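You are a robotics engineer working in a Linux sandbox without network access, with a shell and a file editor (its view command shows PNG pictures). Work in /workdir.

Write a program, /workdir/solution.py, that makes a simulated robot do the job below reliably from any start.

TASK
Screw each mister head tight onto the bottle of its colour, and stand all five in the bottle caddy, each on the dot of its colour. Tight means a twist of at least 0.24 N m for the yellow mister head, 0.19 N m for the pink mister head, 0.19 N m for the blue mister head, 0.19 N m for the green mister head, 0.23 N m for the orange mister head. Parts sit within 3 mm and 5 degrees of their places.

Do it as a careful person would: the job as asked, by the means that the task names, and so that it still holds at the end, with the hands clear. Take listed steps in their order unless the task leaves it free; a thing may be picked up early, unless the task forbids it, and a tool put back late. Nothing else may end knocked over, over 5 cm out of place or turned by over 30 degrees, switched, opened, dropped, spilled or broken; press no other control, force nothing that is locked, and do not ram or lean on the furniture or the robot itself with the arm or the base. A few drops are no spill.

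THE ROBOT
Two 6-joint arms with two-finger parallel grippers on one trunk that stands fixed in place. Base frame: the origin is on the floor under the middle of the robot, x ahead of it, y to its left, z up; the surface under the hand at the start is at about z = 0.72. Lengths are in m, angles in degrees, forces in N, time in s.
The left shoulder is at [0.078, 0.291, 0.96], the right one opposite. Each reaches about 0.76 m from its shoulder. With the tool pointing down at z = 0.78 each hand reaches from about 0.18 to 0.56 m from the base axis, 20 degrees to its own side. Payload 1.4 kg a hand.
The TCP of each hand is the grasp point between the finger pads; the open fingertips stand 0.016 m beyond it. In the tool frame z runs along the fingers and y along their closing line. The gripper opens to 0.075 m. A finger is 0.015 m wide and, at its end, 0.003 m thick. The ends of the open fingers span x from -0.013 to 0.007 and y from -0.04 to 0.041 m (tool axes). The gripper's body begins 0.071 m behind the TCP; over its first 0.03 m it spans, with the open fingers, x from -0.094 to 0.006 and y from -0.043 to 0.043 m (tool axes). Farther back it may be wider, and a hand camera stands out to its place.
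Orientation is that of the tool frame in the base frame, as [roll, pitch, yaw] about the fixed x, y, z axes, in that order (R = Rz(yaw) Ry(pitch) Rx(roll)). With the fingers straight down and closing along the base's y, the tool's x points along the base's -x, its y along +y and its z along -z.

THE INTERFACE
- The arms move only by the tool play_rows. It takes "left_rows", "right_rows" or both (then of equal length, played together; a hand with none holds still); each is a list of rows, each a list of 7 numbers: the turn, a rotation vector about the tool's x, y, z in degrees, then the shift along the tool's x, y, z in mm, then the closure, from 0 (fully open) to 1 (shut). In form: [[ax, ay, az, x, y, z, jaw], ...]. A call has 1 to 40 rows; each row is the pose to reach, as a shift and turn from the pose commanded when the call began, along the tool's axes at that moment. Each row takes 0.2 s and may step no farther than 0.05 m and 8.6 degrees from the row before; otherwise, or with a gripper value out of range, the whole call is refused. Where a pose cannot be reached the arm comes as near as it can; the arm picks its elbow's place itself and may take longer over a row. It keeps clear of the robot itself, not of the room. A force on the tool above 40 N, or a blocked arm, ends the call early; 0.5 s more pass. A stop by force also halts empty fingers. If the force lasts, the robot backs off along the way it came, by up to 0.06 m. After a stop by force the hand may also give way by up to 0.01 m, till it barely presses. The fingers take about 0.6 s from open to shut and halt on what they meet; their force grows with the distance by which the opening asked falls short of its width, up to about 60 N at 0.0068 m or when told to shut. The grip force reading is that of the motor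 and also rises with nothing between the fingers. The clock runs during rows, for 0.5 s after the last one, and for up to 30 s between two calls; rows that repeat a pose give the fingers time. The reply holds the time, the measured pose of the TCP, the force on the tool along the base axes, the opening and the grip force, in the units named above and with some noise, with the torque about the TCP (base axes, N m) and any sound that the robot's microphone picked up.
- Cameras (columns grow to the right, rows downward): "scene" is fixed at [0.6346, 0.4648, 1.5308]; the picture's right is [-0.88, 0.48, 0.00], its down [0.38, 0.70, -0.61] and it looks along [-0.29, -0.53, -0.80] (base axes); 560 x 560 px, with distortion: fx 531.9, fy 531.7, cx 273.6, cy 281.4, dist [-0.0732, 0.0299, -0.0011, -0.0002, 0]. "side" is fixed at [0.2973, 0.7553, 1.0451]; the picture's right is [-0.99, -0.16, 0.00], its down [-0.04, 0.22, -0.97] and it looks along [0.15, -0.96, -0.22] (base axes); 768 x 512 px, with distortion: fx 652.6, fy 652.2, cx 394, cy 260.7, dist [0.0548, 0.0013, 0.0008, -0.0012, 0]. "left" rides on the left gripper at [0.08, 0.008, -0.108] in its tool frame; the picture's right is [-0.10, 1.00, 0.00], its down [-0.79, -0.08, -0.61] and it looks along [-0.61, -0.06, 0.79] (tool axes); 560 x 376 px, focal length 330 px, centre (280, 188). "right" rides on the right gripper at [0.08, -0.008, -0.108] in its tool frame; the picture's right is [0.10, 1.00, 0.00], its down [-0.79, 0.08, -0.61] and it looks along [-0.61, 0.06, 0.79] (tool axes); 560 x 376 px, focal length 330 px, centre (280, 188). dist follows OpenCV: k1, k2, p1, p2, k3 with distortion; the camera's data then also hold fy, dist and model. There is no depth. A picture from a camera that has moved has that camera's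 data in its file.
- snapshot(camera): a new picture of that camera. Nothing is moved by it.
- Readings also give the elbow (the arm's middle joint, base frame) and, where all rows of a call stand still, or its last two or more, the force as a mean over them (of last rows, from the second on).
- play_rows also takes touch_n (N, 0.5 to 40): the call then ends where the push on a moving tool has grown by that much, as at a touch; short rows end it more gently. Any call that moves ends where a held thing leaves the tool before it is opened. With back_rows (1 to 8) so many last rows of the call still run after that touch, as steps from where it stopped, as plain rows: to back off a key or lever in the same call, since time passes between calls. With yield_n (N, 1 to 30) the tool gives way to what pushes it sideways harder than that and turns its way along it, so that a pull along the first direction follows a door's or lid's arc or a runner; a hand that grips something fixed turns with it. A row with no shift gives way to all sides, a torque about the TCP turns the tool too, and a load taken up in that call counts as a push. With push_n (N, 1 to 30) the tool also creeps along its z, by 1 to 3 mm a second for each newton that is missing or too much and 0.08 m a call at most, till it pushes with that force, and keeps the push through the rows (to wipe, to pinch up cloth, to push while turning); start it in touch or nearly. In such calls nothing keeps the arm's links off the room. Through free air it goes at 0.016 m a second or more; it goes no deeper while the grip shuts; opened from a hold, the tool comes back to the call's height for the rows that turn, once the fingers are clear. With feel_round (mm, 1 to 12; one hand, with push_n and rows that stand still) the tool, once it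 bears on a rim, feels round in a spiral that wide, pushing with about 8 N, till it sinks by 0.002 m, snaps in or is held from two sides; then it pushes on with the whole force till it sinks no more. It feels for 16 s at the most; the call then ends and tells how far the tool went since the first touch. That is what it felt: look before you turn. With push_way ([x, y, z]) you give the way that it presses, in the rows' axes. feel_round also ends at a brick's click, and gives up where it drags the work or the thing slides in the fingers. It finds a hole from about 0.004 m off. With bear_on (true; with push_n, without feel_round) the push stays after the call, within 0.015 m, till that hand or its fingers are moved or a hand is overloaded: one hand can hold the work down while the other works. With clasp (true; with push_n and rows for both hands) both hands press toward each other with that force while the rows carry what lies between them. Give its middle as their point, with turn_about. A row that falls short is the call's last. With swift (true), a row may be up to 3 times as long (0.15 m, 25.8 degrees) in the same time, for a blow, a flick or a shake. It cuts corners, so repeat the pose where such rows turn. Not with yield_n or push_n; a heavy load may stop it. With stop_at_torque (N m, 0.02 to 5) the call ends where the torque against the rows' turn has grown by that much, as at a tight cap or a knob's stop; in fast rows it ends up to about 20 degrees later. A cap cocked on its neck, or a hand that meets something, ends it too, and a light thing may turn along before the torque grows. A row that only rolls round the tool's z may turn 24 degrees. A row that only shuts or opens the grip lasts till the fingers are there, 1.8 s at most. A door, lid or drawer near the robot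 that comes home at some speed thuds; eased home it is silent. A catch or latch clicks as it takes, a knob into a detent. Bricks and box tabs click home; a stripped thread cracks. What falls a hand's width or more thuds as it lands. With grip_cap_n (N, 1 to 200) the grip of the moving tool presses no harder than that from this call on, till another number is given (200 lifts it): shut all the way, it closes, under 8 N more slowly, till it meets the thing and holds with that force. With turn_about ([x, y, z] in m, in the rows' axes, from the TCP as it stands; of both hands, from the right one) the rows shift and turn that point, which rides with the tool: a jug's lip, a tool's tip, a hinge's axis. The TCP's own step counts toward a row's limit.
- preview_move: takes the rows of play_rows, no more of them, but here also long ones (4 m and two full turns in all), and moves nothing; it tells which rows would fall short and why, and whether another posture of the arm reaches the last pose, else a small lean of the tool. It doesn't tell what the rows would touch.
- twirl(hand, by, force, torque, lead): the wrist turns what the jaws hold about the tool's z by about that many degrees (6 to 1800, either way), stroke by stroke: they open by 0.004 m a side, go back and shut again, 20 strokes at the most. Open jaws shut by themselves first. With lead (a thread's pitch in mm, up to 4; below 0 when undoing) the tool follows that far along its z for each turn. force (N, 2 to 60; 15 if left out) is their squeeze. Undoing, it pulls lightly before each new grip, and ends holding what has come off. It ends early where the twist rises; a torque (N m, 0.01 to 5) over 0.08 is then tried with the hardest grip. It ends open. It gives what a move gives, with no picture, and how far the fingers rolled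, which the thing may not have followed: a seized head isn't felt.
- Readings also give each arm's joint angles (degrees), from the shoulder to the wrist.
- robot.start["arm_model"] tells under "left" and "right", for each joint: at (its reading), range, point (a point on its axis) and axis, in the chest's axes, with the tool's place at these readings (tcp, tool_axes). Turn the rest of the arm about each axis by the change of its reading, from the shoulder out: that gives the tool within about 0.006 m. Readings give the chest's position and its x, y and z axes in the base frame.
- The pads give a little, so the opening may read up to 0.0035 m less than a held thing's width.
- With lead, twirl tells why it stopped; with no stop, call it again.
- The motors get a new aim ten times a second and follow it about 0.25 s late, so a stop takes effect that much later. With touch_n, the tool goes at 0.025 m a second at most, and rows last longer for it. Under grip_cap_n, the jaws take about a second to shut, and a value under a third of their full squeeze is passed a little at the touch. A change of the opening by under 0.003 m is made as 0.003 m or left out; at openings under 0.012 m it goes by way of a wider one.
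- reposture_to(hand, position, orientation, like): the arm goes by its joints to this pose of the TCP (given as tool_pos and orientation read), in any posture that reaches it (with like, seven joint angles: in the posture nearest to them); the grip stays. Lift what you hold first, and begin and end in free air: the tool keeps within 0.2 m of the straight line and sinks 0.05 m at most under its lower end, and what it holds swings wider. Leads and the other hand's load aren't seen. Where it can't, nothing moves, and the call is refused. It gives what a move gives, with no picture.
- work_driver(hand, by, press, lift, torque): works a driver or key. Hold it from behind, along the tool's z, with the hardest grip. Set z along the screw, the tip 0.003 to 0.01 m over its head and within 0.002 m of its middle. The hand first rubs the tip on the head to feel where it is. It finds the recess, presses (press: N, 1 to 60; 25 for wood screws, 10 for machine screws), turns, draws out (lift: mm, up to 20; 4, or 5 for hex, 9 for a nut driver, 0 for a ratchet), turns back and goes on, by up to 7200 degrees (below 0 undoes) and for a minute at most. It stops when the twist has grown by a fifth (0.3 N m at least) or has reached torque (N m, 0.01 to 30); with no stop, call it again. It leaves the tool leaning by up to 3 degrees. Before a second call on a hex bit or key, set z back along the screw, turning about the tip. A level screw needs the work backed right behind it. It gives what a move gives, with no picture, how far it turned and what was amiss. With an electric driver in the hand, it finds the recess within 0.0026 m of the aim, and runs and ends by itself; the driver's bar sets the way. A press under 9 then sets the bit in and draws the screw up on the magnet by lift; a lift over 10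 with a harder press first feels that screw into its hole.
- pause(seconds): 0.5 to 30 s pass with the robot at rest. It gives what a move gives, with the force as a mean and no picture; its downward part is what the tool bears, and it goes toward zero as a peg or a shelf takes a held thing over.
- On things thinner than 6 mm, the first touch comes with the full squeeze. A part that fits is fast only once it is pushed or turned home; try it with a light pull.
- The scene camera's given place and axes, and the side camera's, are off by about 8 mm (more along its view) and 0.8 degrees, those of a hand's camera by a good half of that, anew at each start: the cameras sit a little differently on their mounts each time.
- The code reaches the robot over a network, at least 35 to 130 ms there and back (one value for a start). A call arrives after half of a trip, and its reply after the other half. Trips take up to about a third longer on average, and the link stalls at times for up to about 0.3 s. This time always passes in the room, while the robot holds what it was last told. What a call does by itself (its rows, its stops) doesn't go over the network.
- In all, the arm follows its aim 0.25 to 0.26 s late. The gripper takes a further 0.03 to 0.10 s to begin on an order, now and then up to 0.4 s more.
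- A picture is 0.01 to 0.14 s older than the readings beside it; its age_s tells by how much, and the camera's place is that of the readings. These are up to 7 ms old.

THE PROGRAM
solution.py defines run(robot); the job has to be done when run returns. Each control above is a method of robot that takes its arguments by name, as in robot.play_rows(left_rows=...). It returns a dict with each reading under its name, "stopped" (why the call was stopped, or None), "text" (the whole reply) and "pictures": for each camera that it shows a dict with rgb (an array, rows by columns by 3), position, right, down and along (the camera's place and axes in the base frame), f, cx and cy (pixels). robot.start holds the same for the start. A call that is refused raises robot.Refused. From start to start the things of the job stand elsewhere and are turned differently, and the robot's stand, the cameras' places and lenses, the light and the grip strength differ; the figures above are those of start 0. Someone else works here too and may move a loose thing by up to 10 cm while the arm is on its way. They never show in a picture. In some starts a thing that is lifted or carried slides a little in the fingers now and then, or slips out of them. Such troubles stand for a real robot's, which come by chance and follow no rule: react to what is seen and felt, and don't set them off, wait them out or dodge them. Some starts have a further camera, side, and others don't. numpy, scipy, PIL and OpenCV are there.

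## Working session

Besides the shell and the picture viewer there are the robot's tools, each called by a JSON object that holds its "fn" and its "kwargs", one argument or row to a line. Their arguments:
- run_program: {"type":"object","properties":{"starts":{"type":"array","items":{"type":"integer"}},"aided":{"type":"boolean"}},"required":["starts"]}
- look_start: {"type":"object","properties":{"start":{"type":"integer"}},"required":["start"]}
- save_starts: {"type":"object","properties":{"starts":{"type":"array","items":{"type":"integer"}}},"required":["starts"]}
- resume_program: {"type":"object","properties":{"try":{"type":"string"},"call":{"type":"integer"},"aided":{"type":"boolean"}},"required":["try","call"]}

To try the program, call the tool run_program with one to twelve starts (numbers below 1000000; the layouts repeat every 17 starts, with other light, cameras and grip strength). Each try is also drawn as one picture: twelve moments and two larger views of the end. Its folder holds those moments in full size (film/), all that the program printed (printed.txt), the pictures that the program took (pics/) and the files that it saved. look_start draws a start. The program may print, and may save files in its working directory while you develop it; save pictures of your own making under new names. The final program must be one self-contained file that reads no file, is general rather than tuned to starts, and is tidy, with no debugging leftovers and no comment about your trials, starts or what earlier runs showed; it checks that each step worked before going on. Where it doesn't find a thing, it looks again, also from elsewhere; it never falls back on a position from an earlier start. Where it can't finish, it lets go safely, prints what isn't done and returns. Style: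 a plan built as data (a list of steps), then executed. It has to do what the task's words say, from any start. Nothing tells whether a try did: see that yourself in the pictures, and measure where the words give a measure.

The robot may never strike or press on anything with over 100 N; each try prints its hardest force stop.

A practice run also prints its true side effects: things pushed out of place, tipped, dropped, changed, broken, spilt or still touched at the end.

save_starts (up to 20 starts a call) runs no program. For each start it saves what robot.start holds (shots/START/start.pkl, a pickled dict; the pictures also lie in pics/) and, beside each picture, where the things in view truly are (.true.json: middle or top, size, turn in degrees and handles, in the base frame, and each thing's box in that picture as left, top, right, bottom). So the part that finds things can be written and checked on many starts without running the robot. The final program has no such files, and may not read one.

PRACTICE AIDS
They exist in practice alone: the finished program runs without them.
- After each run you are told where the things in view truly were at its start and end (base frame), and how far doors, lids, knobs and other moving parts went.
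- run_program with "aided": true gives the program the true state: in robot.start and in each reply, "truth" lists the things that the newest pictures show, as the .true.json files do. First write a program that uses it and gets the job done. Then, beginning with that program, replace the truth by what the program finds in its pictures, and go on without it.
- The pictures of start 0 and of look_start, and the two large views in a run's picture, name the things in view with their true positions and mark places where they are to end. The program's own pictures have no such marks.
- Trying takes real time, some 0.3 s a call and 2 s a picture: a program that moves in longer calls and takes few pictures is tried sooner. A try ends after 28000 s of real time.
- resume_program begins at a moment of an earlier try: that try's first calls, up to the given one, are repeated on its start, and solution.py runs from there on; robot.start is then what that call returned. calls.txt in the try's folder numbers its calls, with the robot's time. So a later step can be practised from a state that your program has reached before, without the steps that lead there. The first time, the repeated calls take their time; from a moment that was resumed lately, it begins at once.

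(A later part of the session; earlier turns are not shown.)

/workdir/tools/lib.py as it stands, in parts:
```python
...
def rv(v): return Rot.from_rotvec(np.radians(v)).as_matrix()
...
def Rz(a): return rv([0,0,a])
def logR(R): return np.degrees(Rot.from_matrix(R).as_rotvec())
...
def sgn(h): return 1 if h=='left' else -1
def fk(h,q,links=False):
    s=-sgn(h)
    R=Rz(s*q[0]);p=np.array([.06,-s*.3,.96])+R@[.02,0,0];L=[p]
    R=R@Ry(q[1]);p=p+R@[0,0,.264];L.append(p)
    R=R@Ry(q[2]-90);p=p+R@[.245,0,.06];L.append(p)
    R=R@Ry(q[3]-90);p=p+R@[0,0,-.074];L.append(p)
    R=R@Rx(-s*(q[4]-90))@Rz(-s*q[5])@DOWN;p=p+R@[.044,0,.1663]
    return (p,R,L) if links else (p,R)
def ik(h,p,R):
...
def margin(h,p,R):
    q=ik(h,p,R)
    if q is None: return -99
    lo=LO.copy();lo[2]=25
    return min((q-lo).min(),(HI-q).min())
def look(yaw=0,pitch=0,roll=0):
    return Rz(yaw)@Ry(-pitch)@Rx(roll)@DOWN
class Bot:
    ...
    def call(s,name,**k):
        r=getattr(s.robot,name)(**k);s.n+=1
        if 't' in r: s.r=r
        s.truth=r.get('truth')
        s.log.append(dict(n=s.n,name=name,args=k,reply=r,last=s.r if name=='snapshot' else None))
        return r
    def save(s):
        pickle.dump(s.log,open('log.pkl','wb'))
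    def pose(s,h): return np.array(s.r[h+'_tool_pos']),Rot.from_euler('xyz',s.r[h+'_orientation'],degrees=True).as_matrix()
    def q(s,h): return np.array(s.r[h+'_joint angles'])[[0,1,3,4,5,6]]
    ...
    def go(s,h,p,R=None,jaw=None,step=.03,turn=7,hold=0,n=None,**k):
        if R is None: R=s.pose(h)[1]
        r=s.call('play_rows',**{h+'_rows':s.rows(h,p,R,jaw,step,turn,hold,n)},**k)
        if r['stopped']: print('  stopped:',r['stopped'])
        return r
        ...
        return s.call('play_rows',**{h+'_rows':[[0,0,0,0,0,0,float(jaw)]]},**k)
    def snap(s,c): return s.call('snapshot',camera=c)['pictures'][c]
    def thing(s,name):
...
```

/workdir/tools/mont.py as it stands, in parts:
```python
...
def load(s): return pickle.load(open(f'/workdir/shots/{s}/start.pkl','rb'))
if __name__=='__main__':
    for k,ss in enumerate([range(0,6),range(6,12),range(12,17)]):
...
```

```bash
cd /workdir; cat > tools/viz.py <<'E'
import sys,pickle,cv2,glob,json,os
sys.path.insert(0,'/workdir/tools')
from lib import *
def last(): return sorted(glob.glob('/workdir/runs/*'),key=lambda p:int(os.path.basename(p).split('_')[0]))[-1]
def log(run=None):
    run=run or last()
    if not os.path.isdir(run): run=glob.glob(f'/workdir/runs/{run}_*')[0]
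    return pickle.load(open(run+'/log.pkl','rb'))
def camR(c): return np.array([c['right'],c['down'],c['along']]).T
def proj(c,P):
    X=(np.atleast_2d(P)-c['position'])@camR(c);x=X[:,:2]/X[:,2:]
    if 'dist' in c:
        k1,k2,p1,p2,k3=c['dist'];r2=(x**2).sum(1)
        x=x*(1+k1*r2+k2*r2**2)[:,None]+np.c_[2*p1*x[:,0]*x[:,1]+p2*(r2+2*x[:,0]**2),p1*(r2+2*x[:,1]**2)+2*p2*x[:,0]*x[:,1]]
    return x*[c['f'],c.get('fy',c['f'])]+[c['cx'],c['cy']]
def grid(ims,n,path,scale=1):
    h=max(i.shape[0] for i in ims);w=max(i.shape[1] for i in ims)
    ims=[cv2.copyMakeBorder(i,0,h-i.shape[0],0,w-i.shape[1],0) for i in ims]
    while len(ims)%n: ims.append(np.zeros_like(ims[0]))
    g=np.vstack([np.hstack(ims[i:i+n]) for i in range(0,len(ims),n)])
    if scale!=1: g=cv2.resize(g,None,fx=scale,fy=scale,interpolation=cv2.INTER_AREA if scale<1 else cv2.INTER_CUBIC)
    cv2.imwrite(path,g)
def snaps(L): return [(e,e['args']['camera'],e['reply']['pictures'][e['args']['camera']]) for e in L if e['name']=='snapshot']
def bgr(c,t=None):
    im=np.ascontiguousarray(c['rgb'][:,:,::-1])
    if t is not None: cv2.putText(im,str(t),(5,20),0,.6,(0,255,255),2)
    return im
E
python3 - <<'E'
import sys; sys.path.insert(0,'/workdir/tools')
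from viz import *
L=log();ims=[]
for e,h,c in snaps(L)[::3][:9]:
    im=bgr(c,e['n'])
    for t in e['reply']['truth']:
        if 'mister bottle' in t['name']:
            a=np.linspace(0,6.28,30);P=np.c_[t['centre'][0]+.012*np.cos(a),t['centre'][1]+.012*np.sin(a),a*0+.812]
            cv2.polylines(im,[proj(c,P).astype(np.int32)],1,(0,0,255))
        if 'caddy' in t['name']:
            P=np.array([[1,1,0],[1,-1,0],[-1,-1,0],[-1,1,0]])*[.104,.07,0]@Rz(t['yaw']).T+t['centre']+[0,0,.02]
            cv2.polylines(im,[proj(c,P).astype(np.int32)],1,(0,0,255))
    ims.append(im)
grid(ims,3,'out/a.png')
E
```

```text
(no output)
```

View /workdir/out/a.png

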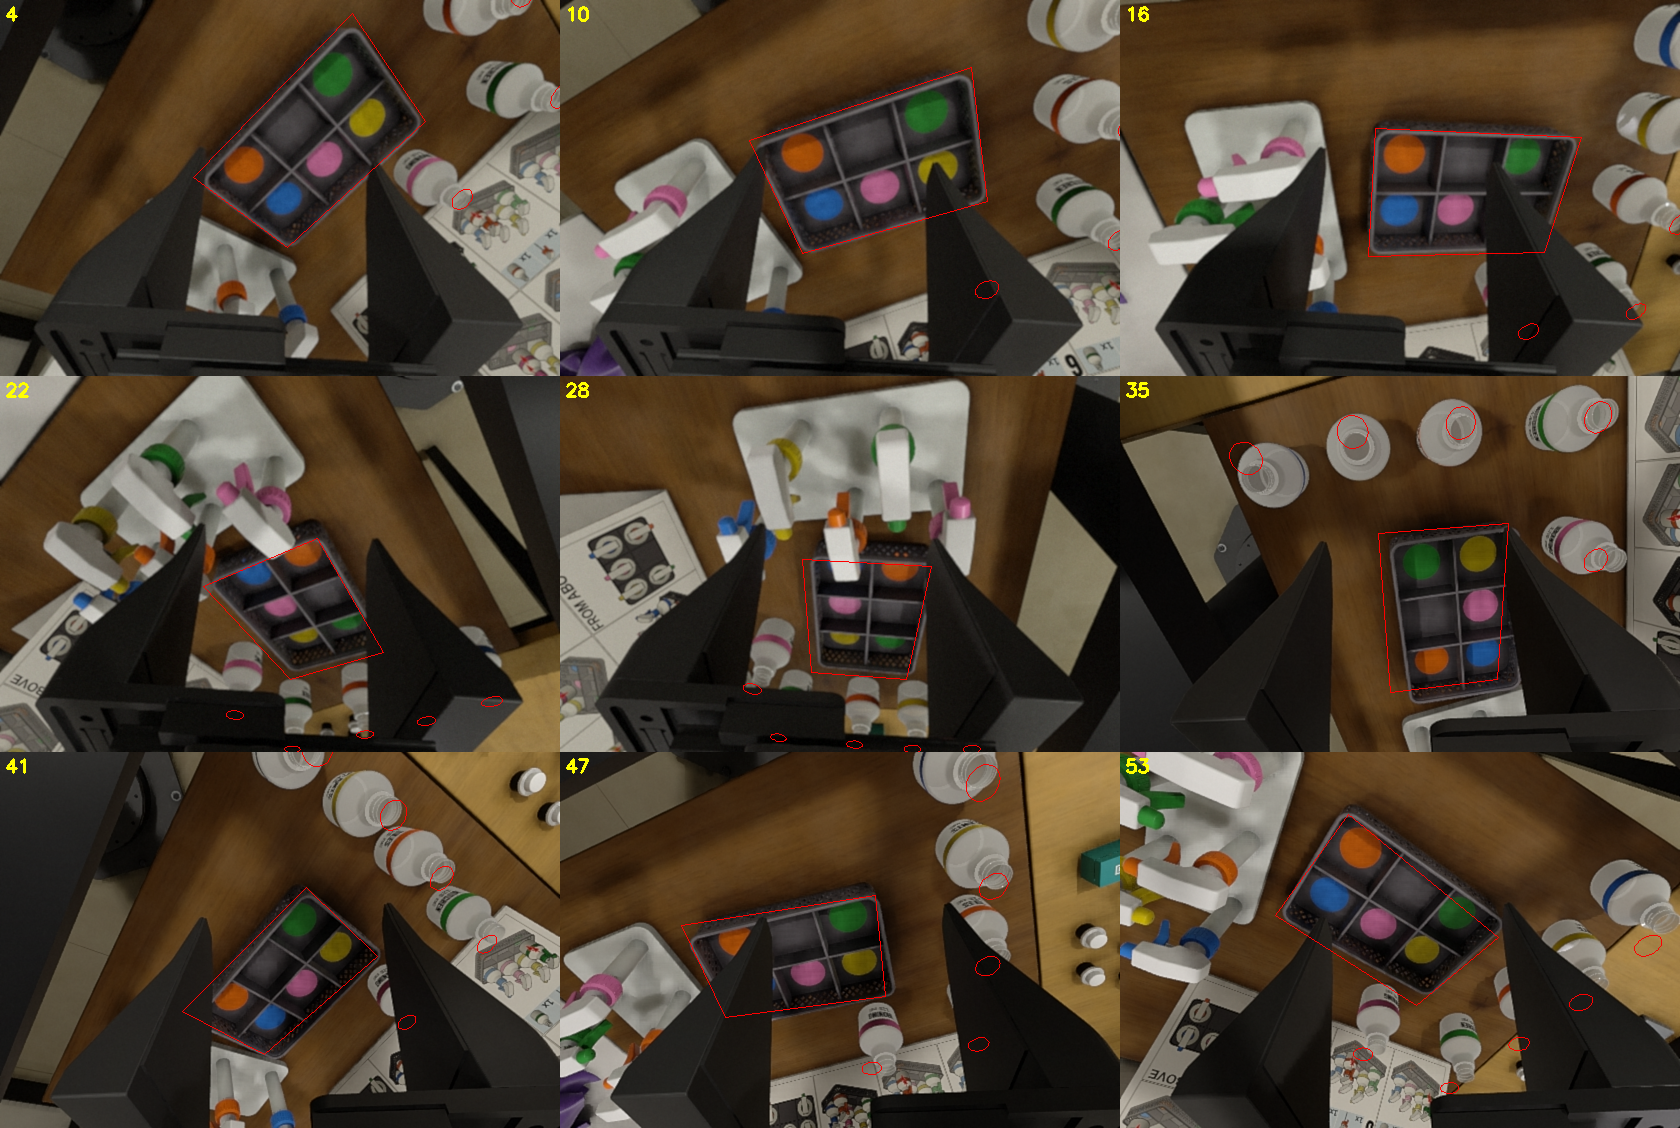

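```bash
cd /workdir; cat > tools/sfm.py <<'E'
from viz import *
from scipy.optimize import least_squares
from scipy.sparse import lil_matrix
def feats(c,mask=None):
    g=cv2.cvtColor(c['rgb'],cv2.COLOR_RGB2GRAY)
    g=np.clip(np.sqrt(g/255.)*280,0,255).astype(np.uint8)
    k,d=cv2.SIFT_create(contrastThreshold=.012,enable_precise_upscale=True).detectAndCompute(g,mask)
    d=np.sqrt(d/d.sum(1,keepdims=True))
    return np.array([p.pt for p in k]),d
def rays(c,uv):
    x=np.c_[(uv-[c['cx'],c['cy']])/c['f'],np.ones(len(uv))]
    return x/np.linalg.norm(x,axis=1)[:,None]
def tri(O,D):
    A=np.eye(3)[None]-D[:,:,None]*D[:,None,:]
    return np.linalg.solve(A.sum(0),np.einsum('nij,nj->i',A,O))
def tracks(C,masks):
    F=[feats(c,m) for c,m in zip(C,masks)]
    par={}
    def find(a):
        while par.setdefault(a,a)!=a: a=par[a]
        return a
    for i in range(len(C)):
        for j in range(i):
            S=F[i][1]@F[j][1].T;b=S.argmax(1);s=np.sort(S,1)[:,-2:];d=np.sqrt(np.maximum(2-2*s,0))
            ok=(d[:,1]<.78*d[:,0])&(S.argmax(0)[b]==np.arange(len(b)))
            a=np.nonzero(ok)[0];b=b[ok]
            if len(a)<15: continue
            K=np.array([[C[i]['f'],0,280],[0,C[i]['f'],188],[0,0,1]])
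            E,m=cv2.findEssentialMat(F[i][0][a],F[j][0][b],K,cv2.RANSAC,.999,.8)
            if m is None or m.sum()<15: continue
            for x,y in zip(a[m[:,0]>0],b[m[:,0]>0]): par[find((i,x))]=find((j,y))
    T={}
    for k in list(par): T.setdefault(find(k),[]).append(k)
    out=[]
    for t in T.values():
        if len(t)>=3 and len({i for i,_ in t})==len(t): out.append([(i,F[i][0][k]) for i,k in t])
    return out
def ba(C,T,prior=(.01,.05),it=30):
    P0=np.array([c['position'] for c in C]);R0=np.array([camR(c) for c in C]);R0=Rot.from_matrix(R0).as_matrix()
    X=[];ob=[]
    for t in T:
        x=tri(P0[[i for i,_ in t]],np.array([R0[i]@rays(C[i],u[None])[0] for i,u in t]))
        if not(.6<x[2]<1.0 and .1<x[0]<.9): continue
        if max(np.linalg.norm(proj(C[i],x)[0]-u) for i,u in t)>40: continue
        ob+=[(i,len(X),*u) for i,u in t];X.append(x)
    X=np.array(X);ob=np.array(ob);ci=ob[:,0].astype(int);xi=ob[:,1].astype(int);uv=ob[:,2:]
    f=np.array([c['f'] for c in C])[ci];P=P0.copy();R=R0.copy();n=len(C)
    for k in range(it):
        Y=np.einsum('nji,nj->ni',R[ci],X[xi]-P[ci]);r=Y[:,:2]/Y[:,2:]*f[:,None]+[279.5,187.5]-uv
        e=np.linalg.norm(r,axis=1);s=max(.5,10*.7**k);w=1/(1+(e/s)**2)/.4**2
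        J=np.zeros((len(r),2,3));J[:,0,0]=J[:,1,1]=f/Y[:,2];J[:,:,2]=-Y[:,:2]/Y[:,2:]**2*f[:,None]
        JX=np.einsum('nij,nkj->nik',J,R[ci]);V=X[xi]-P[ci]
        JC=np.concatenate([-JX,np.cross(JX,V[:,None,:])],2)
        U=np.zeros((n,6,6));np.add.at(U,ci,np.einsum('n,nij,nik->njk',w,JC,JC))
        Vv=np.zeros((len(X),3,3))+np.eye(3)*10;np.add.at(Vv,xi,np.einsum('n,nij,nik->njk',w,JX,JX))
        W=np.zeros((len(X),n,6,3));W[xi,ci]=np.einsum('n,nij,nik->njk',w,JC,JX);W=W.reshape(len(X),n*6,3)
        gc=np.zeros((n,6));np.add.at(gc,ci,np.einsum('n,nij,ni->nj',w,JC,r));gx=np.zeros((len(X),3));np.add.at(gx,xi,np.einsum('n,nij,ni->nj',w,JX,r))
        pw=np.repeat(1/np.array(prior)**2,3);d=np.c_[P-P0,Rot.from_matrix(R@R0.transpose(0,2,1)).as_rotvec()]
        U+=np.diag(pw);gc+=pw*d
        import scipy.linalg as sl
        Vi=np.linalg.inv(Vv);WV=W@Vi;S=sl.block_diag(*U)-np.einsum('xia,xja->ij',WV,W,optimize=True)
        dc=-np.linalg.solve(S,gc.ravel()-np.einsum('xia,xa->i',WV,gx));dx=-np.einsum('xab,xb->xa',Vi,gx+np.einsum('xia,i->xa',W,dc))
        dc=dc.reshape(n,6);P+=dc[:,:3];R=Rot.from_rotvec(dc[:,3:]).as_matrix()@R;X+=dx
    return P,R,X,ci,xi,e,np.linalg.inv(S)
def handmask(cs):
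    g=np.max([c['rgb'].max(2) for c in cs],0)
    m=cv2.morphologyEx((g<85).astype(np.uint8),cv2.MORPH_OPEN,np.ones((3,3)))
    return (1-cv2.dilate(m,np.ones((13,13))))*255
if __name__=='__main__':
    S=snaps(log(sys.argv[1]));S=[s for s in S if s[1] in('left','right')];C=[s[2] for s in S]
    M={h:handmask([s[2] for s in S if s[1]==h]) for h in('left','right')}
    T=tracks(C,[M[s[1]] for s in S]);print(len(T))
    P,R,X,ci,xi,e,cov=ba(C,T)
    print(np.median(e),(e<1).mean(),np.bincount(ci[e<1]))
    pickle.dump((P,R,X,ci,xi,e,cov),open(f'/workdir/out/sfm{sys.argv[1]}.pkl','wb'))
    for k,(s,p,r) in enumerate(zip(S,P,R)):
        print(s[0]['n'],s[1][0],np.round((p-s[2]['position'])*1000,1),np.round(logR(r@camR(s[2]).T),1))
    print(np.histogram(X[:,2],np.arange(.69,.87,.005)))
E
time python3 tools/sfm.py 003
```

```text
636
0.23711102414961885 0.8293162813575996 [98 84 64 71 79 61 53 85 68  9 41 62 61 80 32 35 31 20 49 38 50 78 71 85 86 79 46 70]
4 r [-8.7  1.   4.8] [-0.3  0.4  1.3]
6 r [-10.2   3.4   2.8] [-0.4  0.2  1.3]
8 r [-6.6  2.4  4.1] [-0.4  0.2  1.1]
10 r [-6.6 -0.2  3.1] [-0.2  0.1  1.1]
12 r [-4.1 -0.7  5.3] [-0.3 -0.3  1.3]
14 r [-4.  -2.9  7. ] [-0.5  0.1  1.2]
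16 r [-4.8  0.1  5.3] [-0.6 -0.5  1.2]
18 r [-2.9 -0.8  3.7] [-0.3 -0.3  0.9]
20 r [-2.5 -1.5  5.3] [-0.5 -0.2  1. ]
22 r [ 0.3 11.3 -6.8] [-3.8 -7.1  5.3]
24 r [7.5 0.8 5.9] [ 0.1 -0.8  1.1]
26 r [ 6.3 -0.6  4.4] [ 0.5 -0.4  1.3]
28 r [7.5 0.8 7.3] [ 0.2 -0.4  0.9]
30 r [6.1 1.6 5.7] [ 0.6 -0.3  1. ]
33 l [ 0.6 -0.6 -3.2] [ 2.4  2.  -1.9]
35 l [-0.8 -2.3 -4.2] [ 2.4  1.8 -2.1]
37 l [-2.   0.3 -4.8] [ 1.7  1.8 -2.2]
39 l [-4.3  0.3 -4.8] [ 0.7  2.  -2. ]
41 l [ 5.4 -0.1  2.4] [ 1.2  1.8 -2.4]
43 l [4.5 0.7 0.4] [ 0.8  1.8 -2.4]
45 l [ 3.3 -0.7 -0.8] [ 0.9  0.9 -2.3]
47 l [ 2.4  0.4 -1.7] [ 0.5  1.  -2.6]
49 l [ 0.7  0.7 -2.3] [ 1.2  0.7 -2.6]
51 l [ 2.5 -1.9 -5.3] [ 1.8 -0.1 -1.9]
53 l [ 5.2 -0.4 -6.9] [ 1.5 -0.3 -2.2]
55 l [ 2.  -4.5 -8.8] [ 1.6 -1.  -2. ]
57 l [-0.2 -1.9 -9. ] [ 1.1 -0.5 -2.2]
59 l [ 3.3 -4.7 -8.8] [ 1.8 -0.7 -1.5]
(array([ 0,  0,  1,  1,  5, 16, 30, 32, 48, 46, 23, 32, 41, 29, 30, 27, 18, 20, 15, 22, 11,  8, 10,  8,  0,  3,  6,  3,  3,  6,  4,  1,  1,  0,  0,  0]), array([0.69 , 0.695, 0.7  , 0.705, 0.71 , 0.715, 0.72 , 0.725, 0.73 , 0.735, 0.74 , 0.745, 0.75 , 0.755, 0.76 , 0.765, 0.77 , 0.775, 0.78 , 0.785, 0.79 , 0.795, 0.8  ,
       0.805, 0.81 , 0.815, 0.82 , 0.825, 0.83 , 0.835, 0.84 , 0.845, 0.85 , 0.855, 0.86 , 0.865, 0.87 ]))
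real	1m11.076s
user	1m42.055s
sys	0m1.012s
```

```bash
cd /workdir; cat > tools/fitmodel.py <<'E'
from viz import *
from scipy.optimize import least_squares
run=sys.argv[1]
S=snaps(log(run));S=[s for s in S if s[1] in('left','right')]
P,R,X,ci,xi,e,cov=pickle.load(open(f'/workdir/out/sfm{run}.pkl','rb'))
cnt=np.bincount(ci[e<1])
def toolpose(r,h): return np.array(r[h+'_tool_pos']),Rot.from_euler('xyz',r[h+'_orientation'],degrees=True).as_matrix()
for h in('left','right'):
    m=[]
    for e_,hh,c in S:
        if hh==h:
            p,Rt=toolpose(e_['last'],h);m.append(np.r_[Rt.T@(c['position']-p),logR(Rt.T@camR(c))])
    print(h,np.mean(m,0),np.std(m,0))
Q=[];MO=[];DQ=[]
prev={}
for e_,h,c in S:
    p,Rt=toolpose(e_['last'],h);q=ik(h,p,Rt);Q.append(q);MO.append((Rt.T@(c['position']-p),Rt.T@camR(c)))
    DQ.append(np.sign(q-prev.get(h,q)));prev[h]=q
def grav(h,q):
    def U(q):
        p,Rt,L=fk(h,q,True)
        return 9.8*(1.2*(L[0][2]+L[1][2])/2+1.0*(L[1][2]+L[2][2])/2+.45*L[2][2]+.4*L[3][2]+.7*(p+Rt@[-.04,0,-.09])[2])
    return np.array([-(U(q+np.eye(6)[i]*.01)-U(q))/np.radians(.01) for i in range(6)])
G=[grav(s[1],q) for s,q in zip(S,Q)]
ok=np.nonzero(cnt>15)[0];idx=(ok[:,None]*6+np.arange(6)).ravel()
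Wt=np.linalg.cholesky(np.linalg.inv(cov[np.ix_(idx,idx)])).T
def res(x,use,raw=False):
    out=[]
    for k in ok:
        h=S[k][1];a=x[7:].reshape(2,-1)[int(h=='right')]
        q=Q[k]+a[:6]+use[0]*a[12:18]*G[k]+use[1]*a[18:24]*DQ[k]+use[2]*a[24:30]*(Q[k]-[0,20,80,70,90,0])/57
        p,Rt=fk(h,q);pc=p+Rt@(MO[k][0]+a[6:9]/1000);Rc=Rt@rv(a[9:12])@MO[k][1]
        g=rv(x[3:6]);pc=g@(pc-[.4,0,.8])*(1+x[6]/100)+[.4,0,.8]+x[:3]/1000;Rc=g@Rc
        out.append(np.r_[pc-P[k],np.radians(logR(Rc@R[k].T))])
    out=np.array(out)
    if raw: return out*np.repeat([1000,57.3],3)
    sig=np.r_[[30]*3,[3]*3,3,np.tile(np.r_[[1,1,1,3,3,3],[4]*3,[.5]*3,[.2,.2,.2,1,1,1],[.5]*6,[1]*6],2)]
    return np.r_[Wt@out.ravel(),x/sig]
for use in[(0,0,0),(1,0,0),(0,1,0),(0,0,1),(1,1,0),(1,1,1)]:
    s=least_squares(res,np.zeros(67),args=(use,))
    print(use,'chi2',round(2*s.cost),'n',len(idx),'rms',res(s.x,use,True).std(0).round(2))
    if use in[(0,0,0),(1,1,1)]: print(s.x[:7].round(2),'\n',s.x[7:].reshape(10,6).round(2))
E
time python3 tools/fitmodel.py 003
```

```text
left [  0.0801   0.0075  -0.1076 -28.4223 -31.334   91.7918] [0.0005 0.0006 0.0002 0.0415 0.0381 0.0215]
right [  0.0796  -0.008   -0.1078 -30.5491 -27.6994  81.1227] [0.0003 0.0003 0.0002 0.0481 0.049  0.0419]
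(0, 0, 0) chi2 5286 n 162 rms [12.67 19.95  3.16  0.22  0.36  0.16]
[-17.35  -8.31  38.45  -0.26  -0.64  -2.85 -14.12] 
 [[ -1.16   0.76   1.41   0.23   1.46  -2.69]
 [  4.9   -3.25  -3.57   0.74  -0.49   0.37]
 [ -0.    -0.     0.     0.     0.    -0.  ]
 [  0.    -0.     0.     0.    -0.     0.  ]
 [  0.     0.     0.    -0.    -0.     0.  ]
 [  1.22   1.04   0.67  -2.36  -0.84  -0.31]
 [  5.66  -1.25 -11.51   0.71   0.05   0.02]
 [  0.     0.     0.     0.     0.     0.  ]
 [  0.     0.     0.     0.     0.     0.  ]
 [  0.     0.     0.     0.     0.     0.  ]]
(1, 0, 0) chi2 4358 n 162 rms [ 8.51 12.32  2.23  0.25  0.41  0.14]
(0, 1, 0) chi2 2207 n 162 rms [ 8.82 10.76 10.07  0.29  0.41  0.16]
(0, 0, 1) chi2 4473 n 162 rms [11.17 15.4   2.59  0.32  0.48  0.22]
(1, 1, 0) chi2 1724 n 162 rms [3.53 3.28 4.93 0.26 0.44 0.14]
(1, 1, 1) chi2 1575 n 162 rms [5.41 5.69 4.48 0.29 0.41 0.17]
[-9.28 -4.39 20.98  0.68  0.12 -0.41 -4.5 ] 
 [[-1.98  2.46  0.18  1.54  1.4  -3.69]
 [ 2.18 -3.76  9.88  0.59 -0.43  0.3 ]
 [-0.   -0.1  -0.16  1.46  0.87  0.38]
 [-0.15  0.04  0.04 -0.03 -0.06 -0.07]
 [ 0.72  0.4  -0.06  0.13  0.11 -0.02]
 [ 0.48  0.86  0.1  -2.17 -0.77  0.43]
 [ 1.65 -1.48 -1.25  0.49  0.49 -0.06]
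 [ 0.    0.04  0.01  1.29  3.86 -0.09]
 [-0.04 -0.05  0.03 -0.03  0.09 -0.06]
 [ 0.82  0.46  0.08 -0.04  1.03 -0.09]]
real	1m0.423s
user	1m10.662s
sys	0m0.210s
```

```bash
cd /workdir; cat > tools/pba.py <<'E'
import os
os.environ['OMP_NUM_THREADS']=os.environ['OPENBLAS_NUM_THREADS']='1'
from sfm import *
def toolpose(r,h): return np.array(r[h+'_tool_pos']),Rot.from_euler('xyz',r[h+'_orientation'],degrees=True).as_matrix()
def grav(h,q):
    def U(q):
        p,Rt,L=fk(h,q,True)
        return 9.8*(1.2*(L[0][2]+L[1][2])/2+1.0*(L[1][2]+L[2][2])/2+.45*L[2][2]+.4*L[3][2]+.7*(p+Rt@[-.04,0,-.09])[2])
    return np.array([-(U(q+np.eye(6)[i]*.01)-U(q))/np.radians(.01) for i in range(6)])
def prep(run):
    S=snaps(log(run));S=[s for s in S if s[1] in('left','right')];C=[s[2] for s in S]
    f=f'/workdir/out/tr{run}.pkl'
    if not os.path.exists(f):
        M={h:handmask([s[2] for s in S if s[1]==h]) for h in('left','right')}
        pickle.dump(tracks(C,[M[s[1]] for s in S]),open(f,'wb'))
    T=pickle.load(open(f,'rb'))
    st=log(run)[0].get('start') or pickle.load(open('/workdir/shots/%s/start.pkl'%glob.glob(f'/workdir/runs/{run}_*')[0].split('start')[-1],'rb'))
    MO={}
    for h in('left','right'):
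        p,Rt=toolpose(st,h);c=st['pictures'][h];MO[h]=(Rt.T@(c['position']-p),Rt.T@Rot.from_matrix(camR(c)).as_matrix())
    Q=[];DQ=[];prev={}
    for e_,h,c in S:
        Rt=Rot.from_matrix(camR(c)).as_matrix()@MO[h][1].T;p=c['position']-Rt@MO[h][0];q=ik(h,p,Rt);Q.append(q)
        DQ.append(q-prev.get(h,q));prev[h]=q
    return S,C,T,MO,np.array(Q),np.array(DQ),np.array([grav(s[1],q) for s,q in zip(S,Q)])
def pba(S,C,T,MO,Q,B,sig,it=14,pp=(279.5,187.5),sd=.35):
    """B[k]: 12 x np matrix: joint errors (deg), mount shift (mm), mount turn (deg)"""
    n=len(C)
    def cam(k,a):
        h=S[k][1];p,Rt=fk(h,Q[k]+a[:6]);return p+Rt@(MO[h][0]+a[6:9]/1000),Rt@rv(a[9:])@MO[h][1]
    X=[];ob=[]
    for t in T:
        x=tri(np.array([C[i]['position'] for i,_ in t]),np.array([camR(C[i])@rays(C[i],u[None])[0] for i,u in t]))
        if not(.6<x[2]<1.0 and .1<x[0]<.9): continue
        if max(np.linalg.norm(proj(C[i],x)[0]-u) for i,u in t)>40: continue
        ob+=[(i,len(X),*u) for i,u in t];X.append(x)
    X=np.array(X);ob=np.array(ob);ci=ob[:,0].astype(int);xi=ob[:,1].astype(int);uv=ob[:,2:]
    f=np.array([c['f'] for c in C])[ci];x=np.zeros(len(sig))
    import scipy.linalg as sl
    for k in range(it):
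        P=[];R=[];D=[]
        for i in range(n):
            a=B[i]@x;p,r=cam(i,a);P.append(p);R.append(r)
            if k%4==0:
                d=[]
                for j in range(12):
                    p2,r2=cam(i,a+np.eye(12)[j]*.01);d.append(np.r_[p2-p,np.radians(logR(r2@r.T))]/.01)
                D.append(np.array(d).T@B[i])
        if k%4==0: DD=np.vstack(D)
        P=np.array(P);R=np.array(R)
        Y=np.einsum('nji,nj->ni',R[ci],X[xi]-P[ci]);r=Y[:,:2]/Y[:,2:]*f[:,None]+pp-uv
        e=np.linalg.norm(r,axis=1);s=max(.7,10*.6**k);w=1/(1+(e/s)**2)/sd**2
        J=np.zeros((len(r),2,3));J[:,0,0]=J[:,1,1]=f/Y[:,2];J[:,:,2]=-Y[:,:2]/Y[:,2:]**2*f[:,None]
        JX=np.einsum('nij,nkj->nik',J,R[ci]);V=X[xi]-P[ci]
        JC=np.concatenate([-JX,np.cross(JX,V[:,None,:])],2)
        U=np.zeros((n,6,6));np.add.at(U,ci,np.einsum('n,nij,nik->njk',w,JC,JC))
        Vv=np.zeros((len(X),3,3))+np.eye(3)*10;np.add.at(Vv,xi,np.einsum('n,nij,nik->njk',w,JX,JX))
        W=np.zeros((len(X),n,6,3));W[xi,ci]=np.einsum('n,nij,nik->njk',w,JC,JX);W=W.reshape(len(X),n*6,3)
        gc=np.zeros((n,6));np.add.at(gc,ci,np.einsum('n,nij,ni->nj',w,JC,r));gx=np.zeros((len(X),3));np.add.at(gx,xi,np.einsum('n,nij,ni->nj',w,JX,r))
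        Vi=np.linalg.inv(Vv);WV=W@Vi;H=sl.block_diag(*U)-np.tensordot(WV,W,([0,2],[0,2]));g=gc.ravel()-np.einsum('xia,xa->i',WV,gx)
        A=DD.T@H@DD+np.diag(1/sig**2);d=-np.linalg.solve(A,DD.T@g+x/sig**2);x+=d
        X-=np.einsum('xab,xb->xa',Vi,gx+np.einsum('xia,i->xa',W,DD@d))
    cost=(np.log1p((e/.7)**2)*.49/sd**2).sum()+((x/sig)**2).sum()+np.linalg.slogdet(A*sig[:,None]*sig)[1]
    return x,np.sqrt(np.diag(np.linalg.inv(A))),cost,e,X,P,R
def design(S,terms):
    """terms: list of (name, per-arm?, fn(k)->12 x m matrix, sig)"""
    n=len(S);cols=[];sig=[];sl={}
    for name,mode,fn,sg in terms:
        groups={'arm':[[k for k in range(n) if S[k][1]==h] for h in('left','right')],'all':[range(n)],'pic':[[k] for k in range(n)]}[mode]
        a=len(sig)
        for g in groups:
            M=np.zeros((n,12,len(sg)))
            for k in g: M[k]=fn(k)
            cols.append(M);sig+=list(sg)
        sl[name]=(slice(a,len(sig)),len(sg))
    return np.concatenate(cols,2),np.array(sig,float),sl
I=np.eye(12)
if __name__=='__main__':
    S,C,T,MO,Q,DQ,G=prep(sys.argv[1])
    off=('off','arm',lambda k:I[:,:6],[1,1,1,3,3,3]);mo=('mount','arm',lambda k:I[:,6:],[4,4,4,.5,.5,.5])
    gr=('grav','all',lambda k:I[:,:6]*G[k],[.2,.2,.2,1,1,1]);bl=('back','arm',lambda k:I[:,:6]*np.tanh(DQ[k]/2),[.3]*6)
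    gs=('gsign','all',lambda k:I[:,:6]*np.tanh(G[k]/.05),[.3]*6)
    sc=('scale','arm',lambda k:I[:,:6]*(Q[k]-[0,20,80,70,90,0])/57,[1]*6)
    nz=lambda s:('noise','pic',lambda k:I[:,:6],np.array([1,1,1,2,2,2])*s)
    for terms in[[off,mo],[off,mo,gr],[off,mo,bl],[off,mo,sc],[off,mo,gs],[off,mo,nz(.05)],[off,mo,nz(.15)],[off,mo,gr,bl,sc,gs,nz(.05)]]:
        B,sig,sl=design(S,terms);x,sd,cost,e,X,P,R=pba(S,C,T,MO,Q,B,sig)
        print([t[0] for t in terms],round(cost),np.median(e).round(3))
    for k,(s,m) in sl.items():
        if k!='noise': print(k,'\n',np.c_[x[s].reshape(-1,m),sd[s].reshape(-1,m)].round(2))
        else: print(x[s].reshape(-1,m).std(0))
E
time python3 tools/pba.py 003
```

```text
['off', 'mount'] 9990 0.59
['off', 'mount', 'grav'] 9681 0.581
['off', 'mount', 'back'] 8514 0.444
['off', 'mount', 'scale'] 9656 0.556
['off', 'mount', 'gsign'] 9387 0.528
['off', 'mount', 'noise'] 6970 0.274
['off', 'mount', 'noise'] 7055 0.276
['off', 'mount', 'grav', 'back', 'scale', 'gsign', 'noise'] 6994 0.274
off 
 [[-0.94  0.93 -0.37  0.45  1.69 -3.48  0.29  0.57  0.67  0.51  0.16  0.52]
 [ 0.5  -0.25  0.06 -2.06 -0.76  0.31  0.35  0.58  0.66  0.47  0.18  0.51]]
mount 
 [[ 2.27 -3.64  5.64  0.72 -0.38  0.23  0.97  1.1   1.74  0.08  0.12  0.48]
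 [ 3.24 -3.13  2.08  0.35 -0.14  0.11  1.09  1.1   1.9   0.08  0.12  0.48]]
grav 
 [[-0.    0.11  0.1   0.75  0.01  0.08  0.2   0.06  0.12  0.52  0.84  1.  ]]
back 
 [[-0.14  0.03  0.06 -0.02 -0.09 -0.1   0.03  0.04  0.05  0.06  0.05  0.06]
 [-0.11 -0.05  0.05 -0.01 -0.06 -0.09  0.03  0.04  0.06  0.06  0.05  0.05]]
scale 
 [[ 0.21 -0.97  0.1   0.46  0.17  0.04  0.28  0.54  0.37  0.56  0.54  0.06]
 [ 0.64  0.01  0.29  0.26 -0.03  0.04  0.39  0.52  0.37  0.48  0.63  0.06]]
gsign 
 [[-0.    0.06 -0.03  0.02  0.12  0.15  0.3   0.29  0.29  0.07  0.08  0.27]]
[0.0371 0.0222 0.0138 0.0539 0.0371 0.0749]
real	1m13.567s
user	1m13.521s
sys	0m0.886s
```

```bash
cd /workdir; cat > tools/ortho.py <<'E'
from pba import *
def calib(run):
    S,C,T,MO,Q,DQ,G=prep(run)
    off=('off','arm',lambda k:I[:,:6],[1,1,1,3,3,3]);mo=('mount','arm',lambda k:I[:,6:],[3,3,3,.4,.4,.4]);bl=('back','arm',lambda k:I[:,:6]*np.tanh(DQ[k]/2),[.15]*6)
    nz=('noise','pic',lambda k:I[:,:6],np.array([1,1,1,2,2,2])*.05)
    B,sig,sl=design(S,[off,mo,bl,nz]);x,sd,cost,e,X,P,R=pba(S,C,T,MO,Q,B,sig)
    print(x[:24].reshape(4,6).round(2))
    CC=[dict(c,position=p,right=r[:,0],down=r[:,1],along=r[:,2],cx=279.5,cy=187.5,n=s[0]['n'],cam=s[1]) for s,c,p,r in zip(S,C,P,R)]
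    pickle.dump(CC,open(f'/workdir/out/cams{run}.pkl','wb'))
    return CC
if __name__=='__main__':
    CC=calib(sys.argv[1])
E
python3 tools/ortho.py 003; python3 - <<'E'
import sys; sys.path.insert(0,'/workdir/tools')
from viz import *
CC=pickle.load(open('/workdir/out/cams003.pkl','rb'))
ims=[]
u,v=np.meshgrid(np.arange(-.12,.12,.0004),np.arange(-.09,.09,.0004))
for z in(.724,.76):
    P=np.c_[u.ravel(),v.ravel(),0*u.ravel()]@Rz(-99).T+[.396,.046,z]
    st=[]
    for c in CC:
        if c['n']==22: continue
        m=proj(c,P).reshape(*u.shape,2).astype(np.float32)
        st.append(cv2.remap(bgr(c),m[...,0],m[...,1],cv2.INTER_LINEAR))
    im=np.percentile(st,65,axis=0);im=np.clip(im*1.5,0,255).astype(np.uint8)
    cv2.rectangle(im,(40,50),(560,400),(0,0,255));cv2.drawMarker(im,(300,225),(0,255,255))
    ims.append(im)
    hsv=cv2.cvtColor(im,cv2.COLOR_BGR2HSV);n,lab,s,cen=cv2.connectedComponentsWithStats(((hsv[...,1]>70)&(hsv[...,2]>150)).astype(np.uint8))
    for i in range(1,n):
        if s[i,4]>3000 and z<.73: print((cen[i]-[300,225])*.4,np.sqrt(s[i,4]/np.pi)*.8)
grid(ims,2,'/workdir/out/a.png')
E
```

```text
[[-0.9   1.82 -0.2   0.87  1.71 -3.52]
 [ 1.06  1.02  0.42 -2.26 -0.85  0.41]
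 [ 1.77 -3.57  5.23  0.65 -0.5   0.21]
 [ 3.24 -3.09 -0.92  0.39 -0.29  0.12]]
[ 57.3039 -39.2762] 43.11058221201637
[-11.0542  25.02  ] 43.58056865267533
[-74.8316  24.6013] 36.234853643017516
[56.1772 26.5718] 41.84446226109013
```

View /workdir/out/a.png

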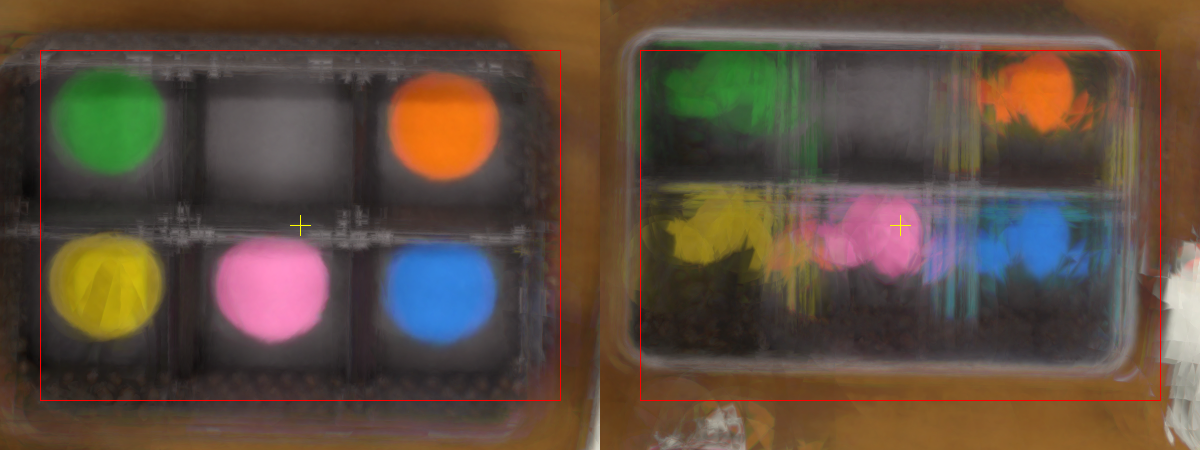

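```bash
cd /workdir; cat >> tools/lib.py <<'E'
import builtins
_LOG=[]
def print(*a):
    with open('out.txt','a') as f: builtins.print(*a,file=f)
if __name__!='solution' and 'tools' in globals().get('__file__',''): print=builtins.print
HANDPTS=np.array([[x,y,.016] for x in(-.013,.007) for y in(-.041,.041)]+[[x,y,z] for x in(-.094,.01) for y in(-.07,.07) for z in(-.05,-.1)]+[[.08+a,0,-.108+c] for a in(-.02,.02) for c in(-.02,.02)])
E
cat > e2.py <<'E'
def run(robot):
    b=Bot(robot)
    b.go('right',[.28,-.35,1.0],look(0))
    b.go('left',[.28,.40,1.0],look(0))
    rng=np.random.default_rng(1)
    for h in('right','left'):
        s=sgn(h)
        poses=[]
        tg=[[.31,-.14,.82],[.35,-.18,.82],[.435,-.18,.82],[.478,-.14,.82],[.39,.04,.74]] if h=='right' else [[.342,.258,.77],[.428,.247,.77],[.544,.097,.77],[.39,.04,.74],[.39,.06,.74]]
        while len(poses)<20:
            R=look(rng.uniform(-130,130) ,rng.uniform(-35,35),rng.uniform(-15,15))
            tgt=np.array(tg[len(poses)%5])
            along=R@np.array([-.61+rng.uniform(0,.4),0,.79]);along/=np.linalg.norm(along);cam=tgt-along*rng.uniform(.16,.25);p=cam-R@[.08,0,-.108]
            H=HANDPTS@R.T+p
            if H[:,2].min()>(.885 if h=='right' else .845) and H[:,0].max()<.58 and H[:,0].min()>.17 and margin(h,p,R)>8: poses.append((p,R))
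        poses.sort(key=lambda x:ik(h,*x)[5])
        for p,R in poses:
            p0,R0=b.pose(h)
            if np.linalg.norm(logR(R0.T@R))>25: b.go(h,(p+p0)/2+[0,0,.03],R0@rv(logR(R0.T@R)/2))
            b.go(h,p,R,hold=3);b.st(h)
            b.snap(h)
        b.go(h,b.pose(h)[0]+[0,0,.04])
        b.go(h,[.28,s*.4,1.0],look(0))
    b.snap('scene');b.snap('side')
    b.save()
E
cat tools/lib.py e2.py > solution.py
```

```text
(no output)
```

{"fn": "run_program", "kwargs": {
  "starts": [0],
  "aided": true
}}

```text
start 0: the simulator could not run this start; take another
```

```bash
cd /workdir; ls runs; ls -la runs/004*; tail -3 runs/004*/out.txt runs/004*/printed.txt runs/004*/calls.txt
```

```text
002_start0
003_start0
004_start0
total 24
drwxr-xr-x 4 agent agent 4096 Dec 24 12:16 .
drwxr-xr-x 5 agent agent 4096 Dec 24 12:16 ..
drwxr-xr-x 2 agent agent 4096 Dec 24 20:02 .link
drwxr-xr-x 2 agent agent 4096 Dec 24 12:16 pics
-rw-r--r-- 1 agent agent    0 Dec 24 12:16 printed.txt
-rw-r--r-- 1 agent agent 5375 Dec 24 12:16 solution.py
tail: option used in invalid context -- 3
```

```bash
cd /workdir; timeout 100 python3 - <<'E'
import sys; sys.path.insert(0,'/workdir/tools')
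from lib import *
import builtins
rng=np.random.default_rng(1)
for h in('right','left'):
    tg=[[.31,-.14,.82],[.35,-.18,.82],[.435,-.18,.82],[.478,-.14,.82],[.39,.04,.74]] if h=='right' else [[.342,.258,.77],[.428,.247,.77],[.544,.097,.77],[.39,.04,.74],[.39,.06,.74]]
    for tgt in tg:
        n=0
        for i in range(3000):
            R=look(rng.uniform(-130,130) ,rng.uniform(-35,35),rng.uniform(-15,15))
            along=R@np.array([-.61+rng.uniform(0,.4),0,.79]);along/=np.linalg.norm(along);cam=np.array(tgt)-along*rng.uniform(.16,.25);p=cam-R@[.08,0,-.108]
            H=HANDPTS@R.T+p
            n+=bool(H[:,2].min()>(.885 if h=='right' else .845) and H[:,0].max()<.58 and H[:,0].min()>.17 and margin(h,p,R)>8)
        builtins.print(h,tgt,n)
E
```

```text
right [0.31, -0.14, 0.82] 407
right [0.35, -0.18, 0.82] 506
right [0.435, -0.18, 0.82] 386
right [0.478, -0.14, 0.82] 250
right [0.39, 0.04, 0.74] 0
left [0.342, 0.258, 0.77] 370
left [0.428, 0.247, 0.77] 334
left [0.544, 0.097, 0.77] 13
left [0.39, 0.04, 0.74] 5
left [0.39, 0.06, 0.74] 5
```

```bash
cd /workdir; cat > tools/dog.py <<'E'
import threading as _th, os as _os
def watchdog(seconds):
    t=_th.Timer(seconds,lambda:_os._exit(3));t.daemon=True;t.start()
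E
python3 - <<'E'
s=open('e2.py').read()
s=s.replace("    b=Bot(robot)\n","    watchdog(400);b=Bot(robot)\n")
s=s.replace("        while len(poses)<20:\n","        for it in range(6000):\n            if len(poses)>=20: break\n")
s=s.replace("rng.uniform(.16,.25)","(rng.uniform(.16,.25) if tgt[2]>.75 else rng.uniform(.24,.32))").replace("[.544,.097,.77]","[.544,.228,.77]")
open('e2.py','w').write(s)
E
cat tools/dog.py tools/lib.py e2.py > solution.py
cat > tools/fake.py <<'E'
import sys,pickle,os,time,importlib.util,numpy as np
from scipy.spatial.transform import Rotation as Rot
class Fake:
    class Refused(Exception): pass
    def __init__(s):
        s.start=pickle.load(open('/workdir/shots/0/start.pkl','rb'));s.start['truth']=__import__('json').load(open('/workdir/shots/0/pics/000_scene.true.json'))['things'];s.r=dict(s.start,pictures={});s.n=0
    def play_rows(s,**k):
        s.r=dict(s.r);s.n+=1
        for h in('left','right'):
            if h+'_rows' in k:
                rows=np.array(k[h+'_rows']);assert len(rows)<=40,len(rows)
                w=rows[-1];R=Rot.from_euler('xyz',s.r[h+'_orientation'],degrees=True)
                s.r[h+'_tool_pos']=list(np.array(s.r[h+'_tool_pos'])+R.apply(w[3:6])/1000);s.r[h+'_orientation']=list((R*Rot.from_rotvec(np.radians(w[:3]))).as_euler('xyz',degrees=True))
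        return s.r
    def snapshot(s,camera): s.n+=1;return dict(stopped=None,pictures={camera:s.start['pictures'][camera]},truth=s.start['truth'])
    def __getattr__(s,n): return lambda **k:s.r
os.makedirs('/tmp/fk',exist_ok=True);os.chdir('/tmp/fk')
sp=importlib.util.spec_from_file_location('solution','/workdir/solution.py');m=importlib.util.module_from_spec(sp);sp.loader.exec_module(m)
f=Fake();m.run(f);print('calls',f.n)
E
time timeout 100 python3 tools/fake.py
```

```text
calls 121
real	0m1.356s
user	0m0.803s
sys	0m0.106s
```

{"fn": "run_program", "kwargs": {
  "starts": [0],
  "aided": true
}}

```text
start 0: the program ran to its end; ended at 149 s after 121 calls; force stops 0; side effects: none; picture: runs/005_start0/film.png
truly, at the start (base frame, m): bottle caddy middle [0.396, 0.046, 0.74], turned -99.0 degrees; yellow mister bottle middle [0.342, 0.258, 0.766], turned -99.0 degrees; pink mister bottle middle [0.544, 0.097, 0.766], turned -114.0 degrees; blue mister bottle middle [0.257, 0.256, 0.766], turned -94.0 degrees; green mister bottle middle [0.544, 0.228, 0.766], turned -100.0 degrees; orange mister bottle middle [0.428, 0.247, 0.766], turned -102.0 degrees; yellow mister head middle [0.435, -0.18, 0.794], turned -90.0 degrees; pink mister head middle [0.31, -0.132, 0.794], turned 90.0 degrees; blue mister head middle [0.478, -0.133, 0.794], turned 90.0 degrees; green mister head middle [0.351, -0.179, 0.794], turned -90.0 degrees; orange mister head middle [0.394, -0.133, 0.794], turned 90.0 degrees; screen cloth middle [0.501, -0.467, 0.741], its own corners [[0.494, -0.351, 0.721], [0.483, -0.453, 0.721], [0.431, -0.604, 0.721], [0.548, -0.413, 0.747]], 26% lying open; battery pack middle [0.418, 0.407, 0.736], turned -90.0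 degrees; white arcade button middle [0.513, 0.385, 0.734], turned -90.0 degrees; drip stand middle [0.394, -0.156, 0.768], turned -90.0 degrees; blue arcade button middle [0.483, 0.445, 0.734], turned -90.0 degrees
truly, at the end (base frame, m): bottle caddy middle [0.396, 0.046, 0.74], turned -99.0 degrees; yellow mister bottle middle [0.342, 0.258, 0.766], turned -99.0 degrees; pink mister bottle middle [0.544, 0.097, 0.766], turned -114.0 degrees; blue mister bottle middle [0.257, 0.256, 0.766], turned -94.0 degrees; green mister bottle middle [0.544, 0.228, 0.766], turned -100.0 degrees; orange mister bottle middle [0.456, 0.195, 0.766], turned -102.0 degrees; yellow mister head middle [0.435, -0.18, 0.794], turned -90.0 degrees; pink mister head middle [0.31, -0.132, 0.794], turned 90.0 degrees; blue mister head middle [0.478, -0.133, 0.794], turned 90.0 degrees; green mister head middle [0.351, -0.179, 0.794], turned -90.0 degrees; orange mister head middle [0.394, -0.133, 0.794], turned 90.0 degrees; battery pack middle [0.418, 0.407, 0.736], turned -90.0 degrees; screen cloth middle [0.501, -0.467, 0.741], its own corners [[0.494, -0.351, 0.721], [0.483, -0.453, 0.721], [0.431, -0.604, 0.721], [0.548, -0.413, 0.747]], 26% lying open; white arcade button middle [0.513, 0.385, 0.734], turned -90.0 degrees; drip stand middle [0.394, -0.156, 0.768], turned -90.0 degrees; screen spray middle [0.653, -0.45, 0.771], turned -90.0 degrees
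```

```bash
cd /workdir; python3 - <<'E'
import sys; sys.path.insert(0,'/workdir/tools')
from viz import *
S=snaps(log())
grid([bgr(c,e['n']) for e,h,c in S if h in('left','right')][::3][:12],3,'out/a.png')
E
```

```text
(no output)
```

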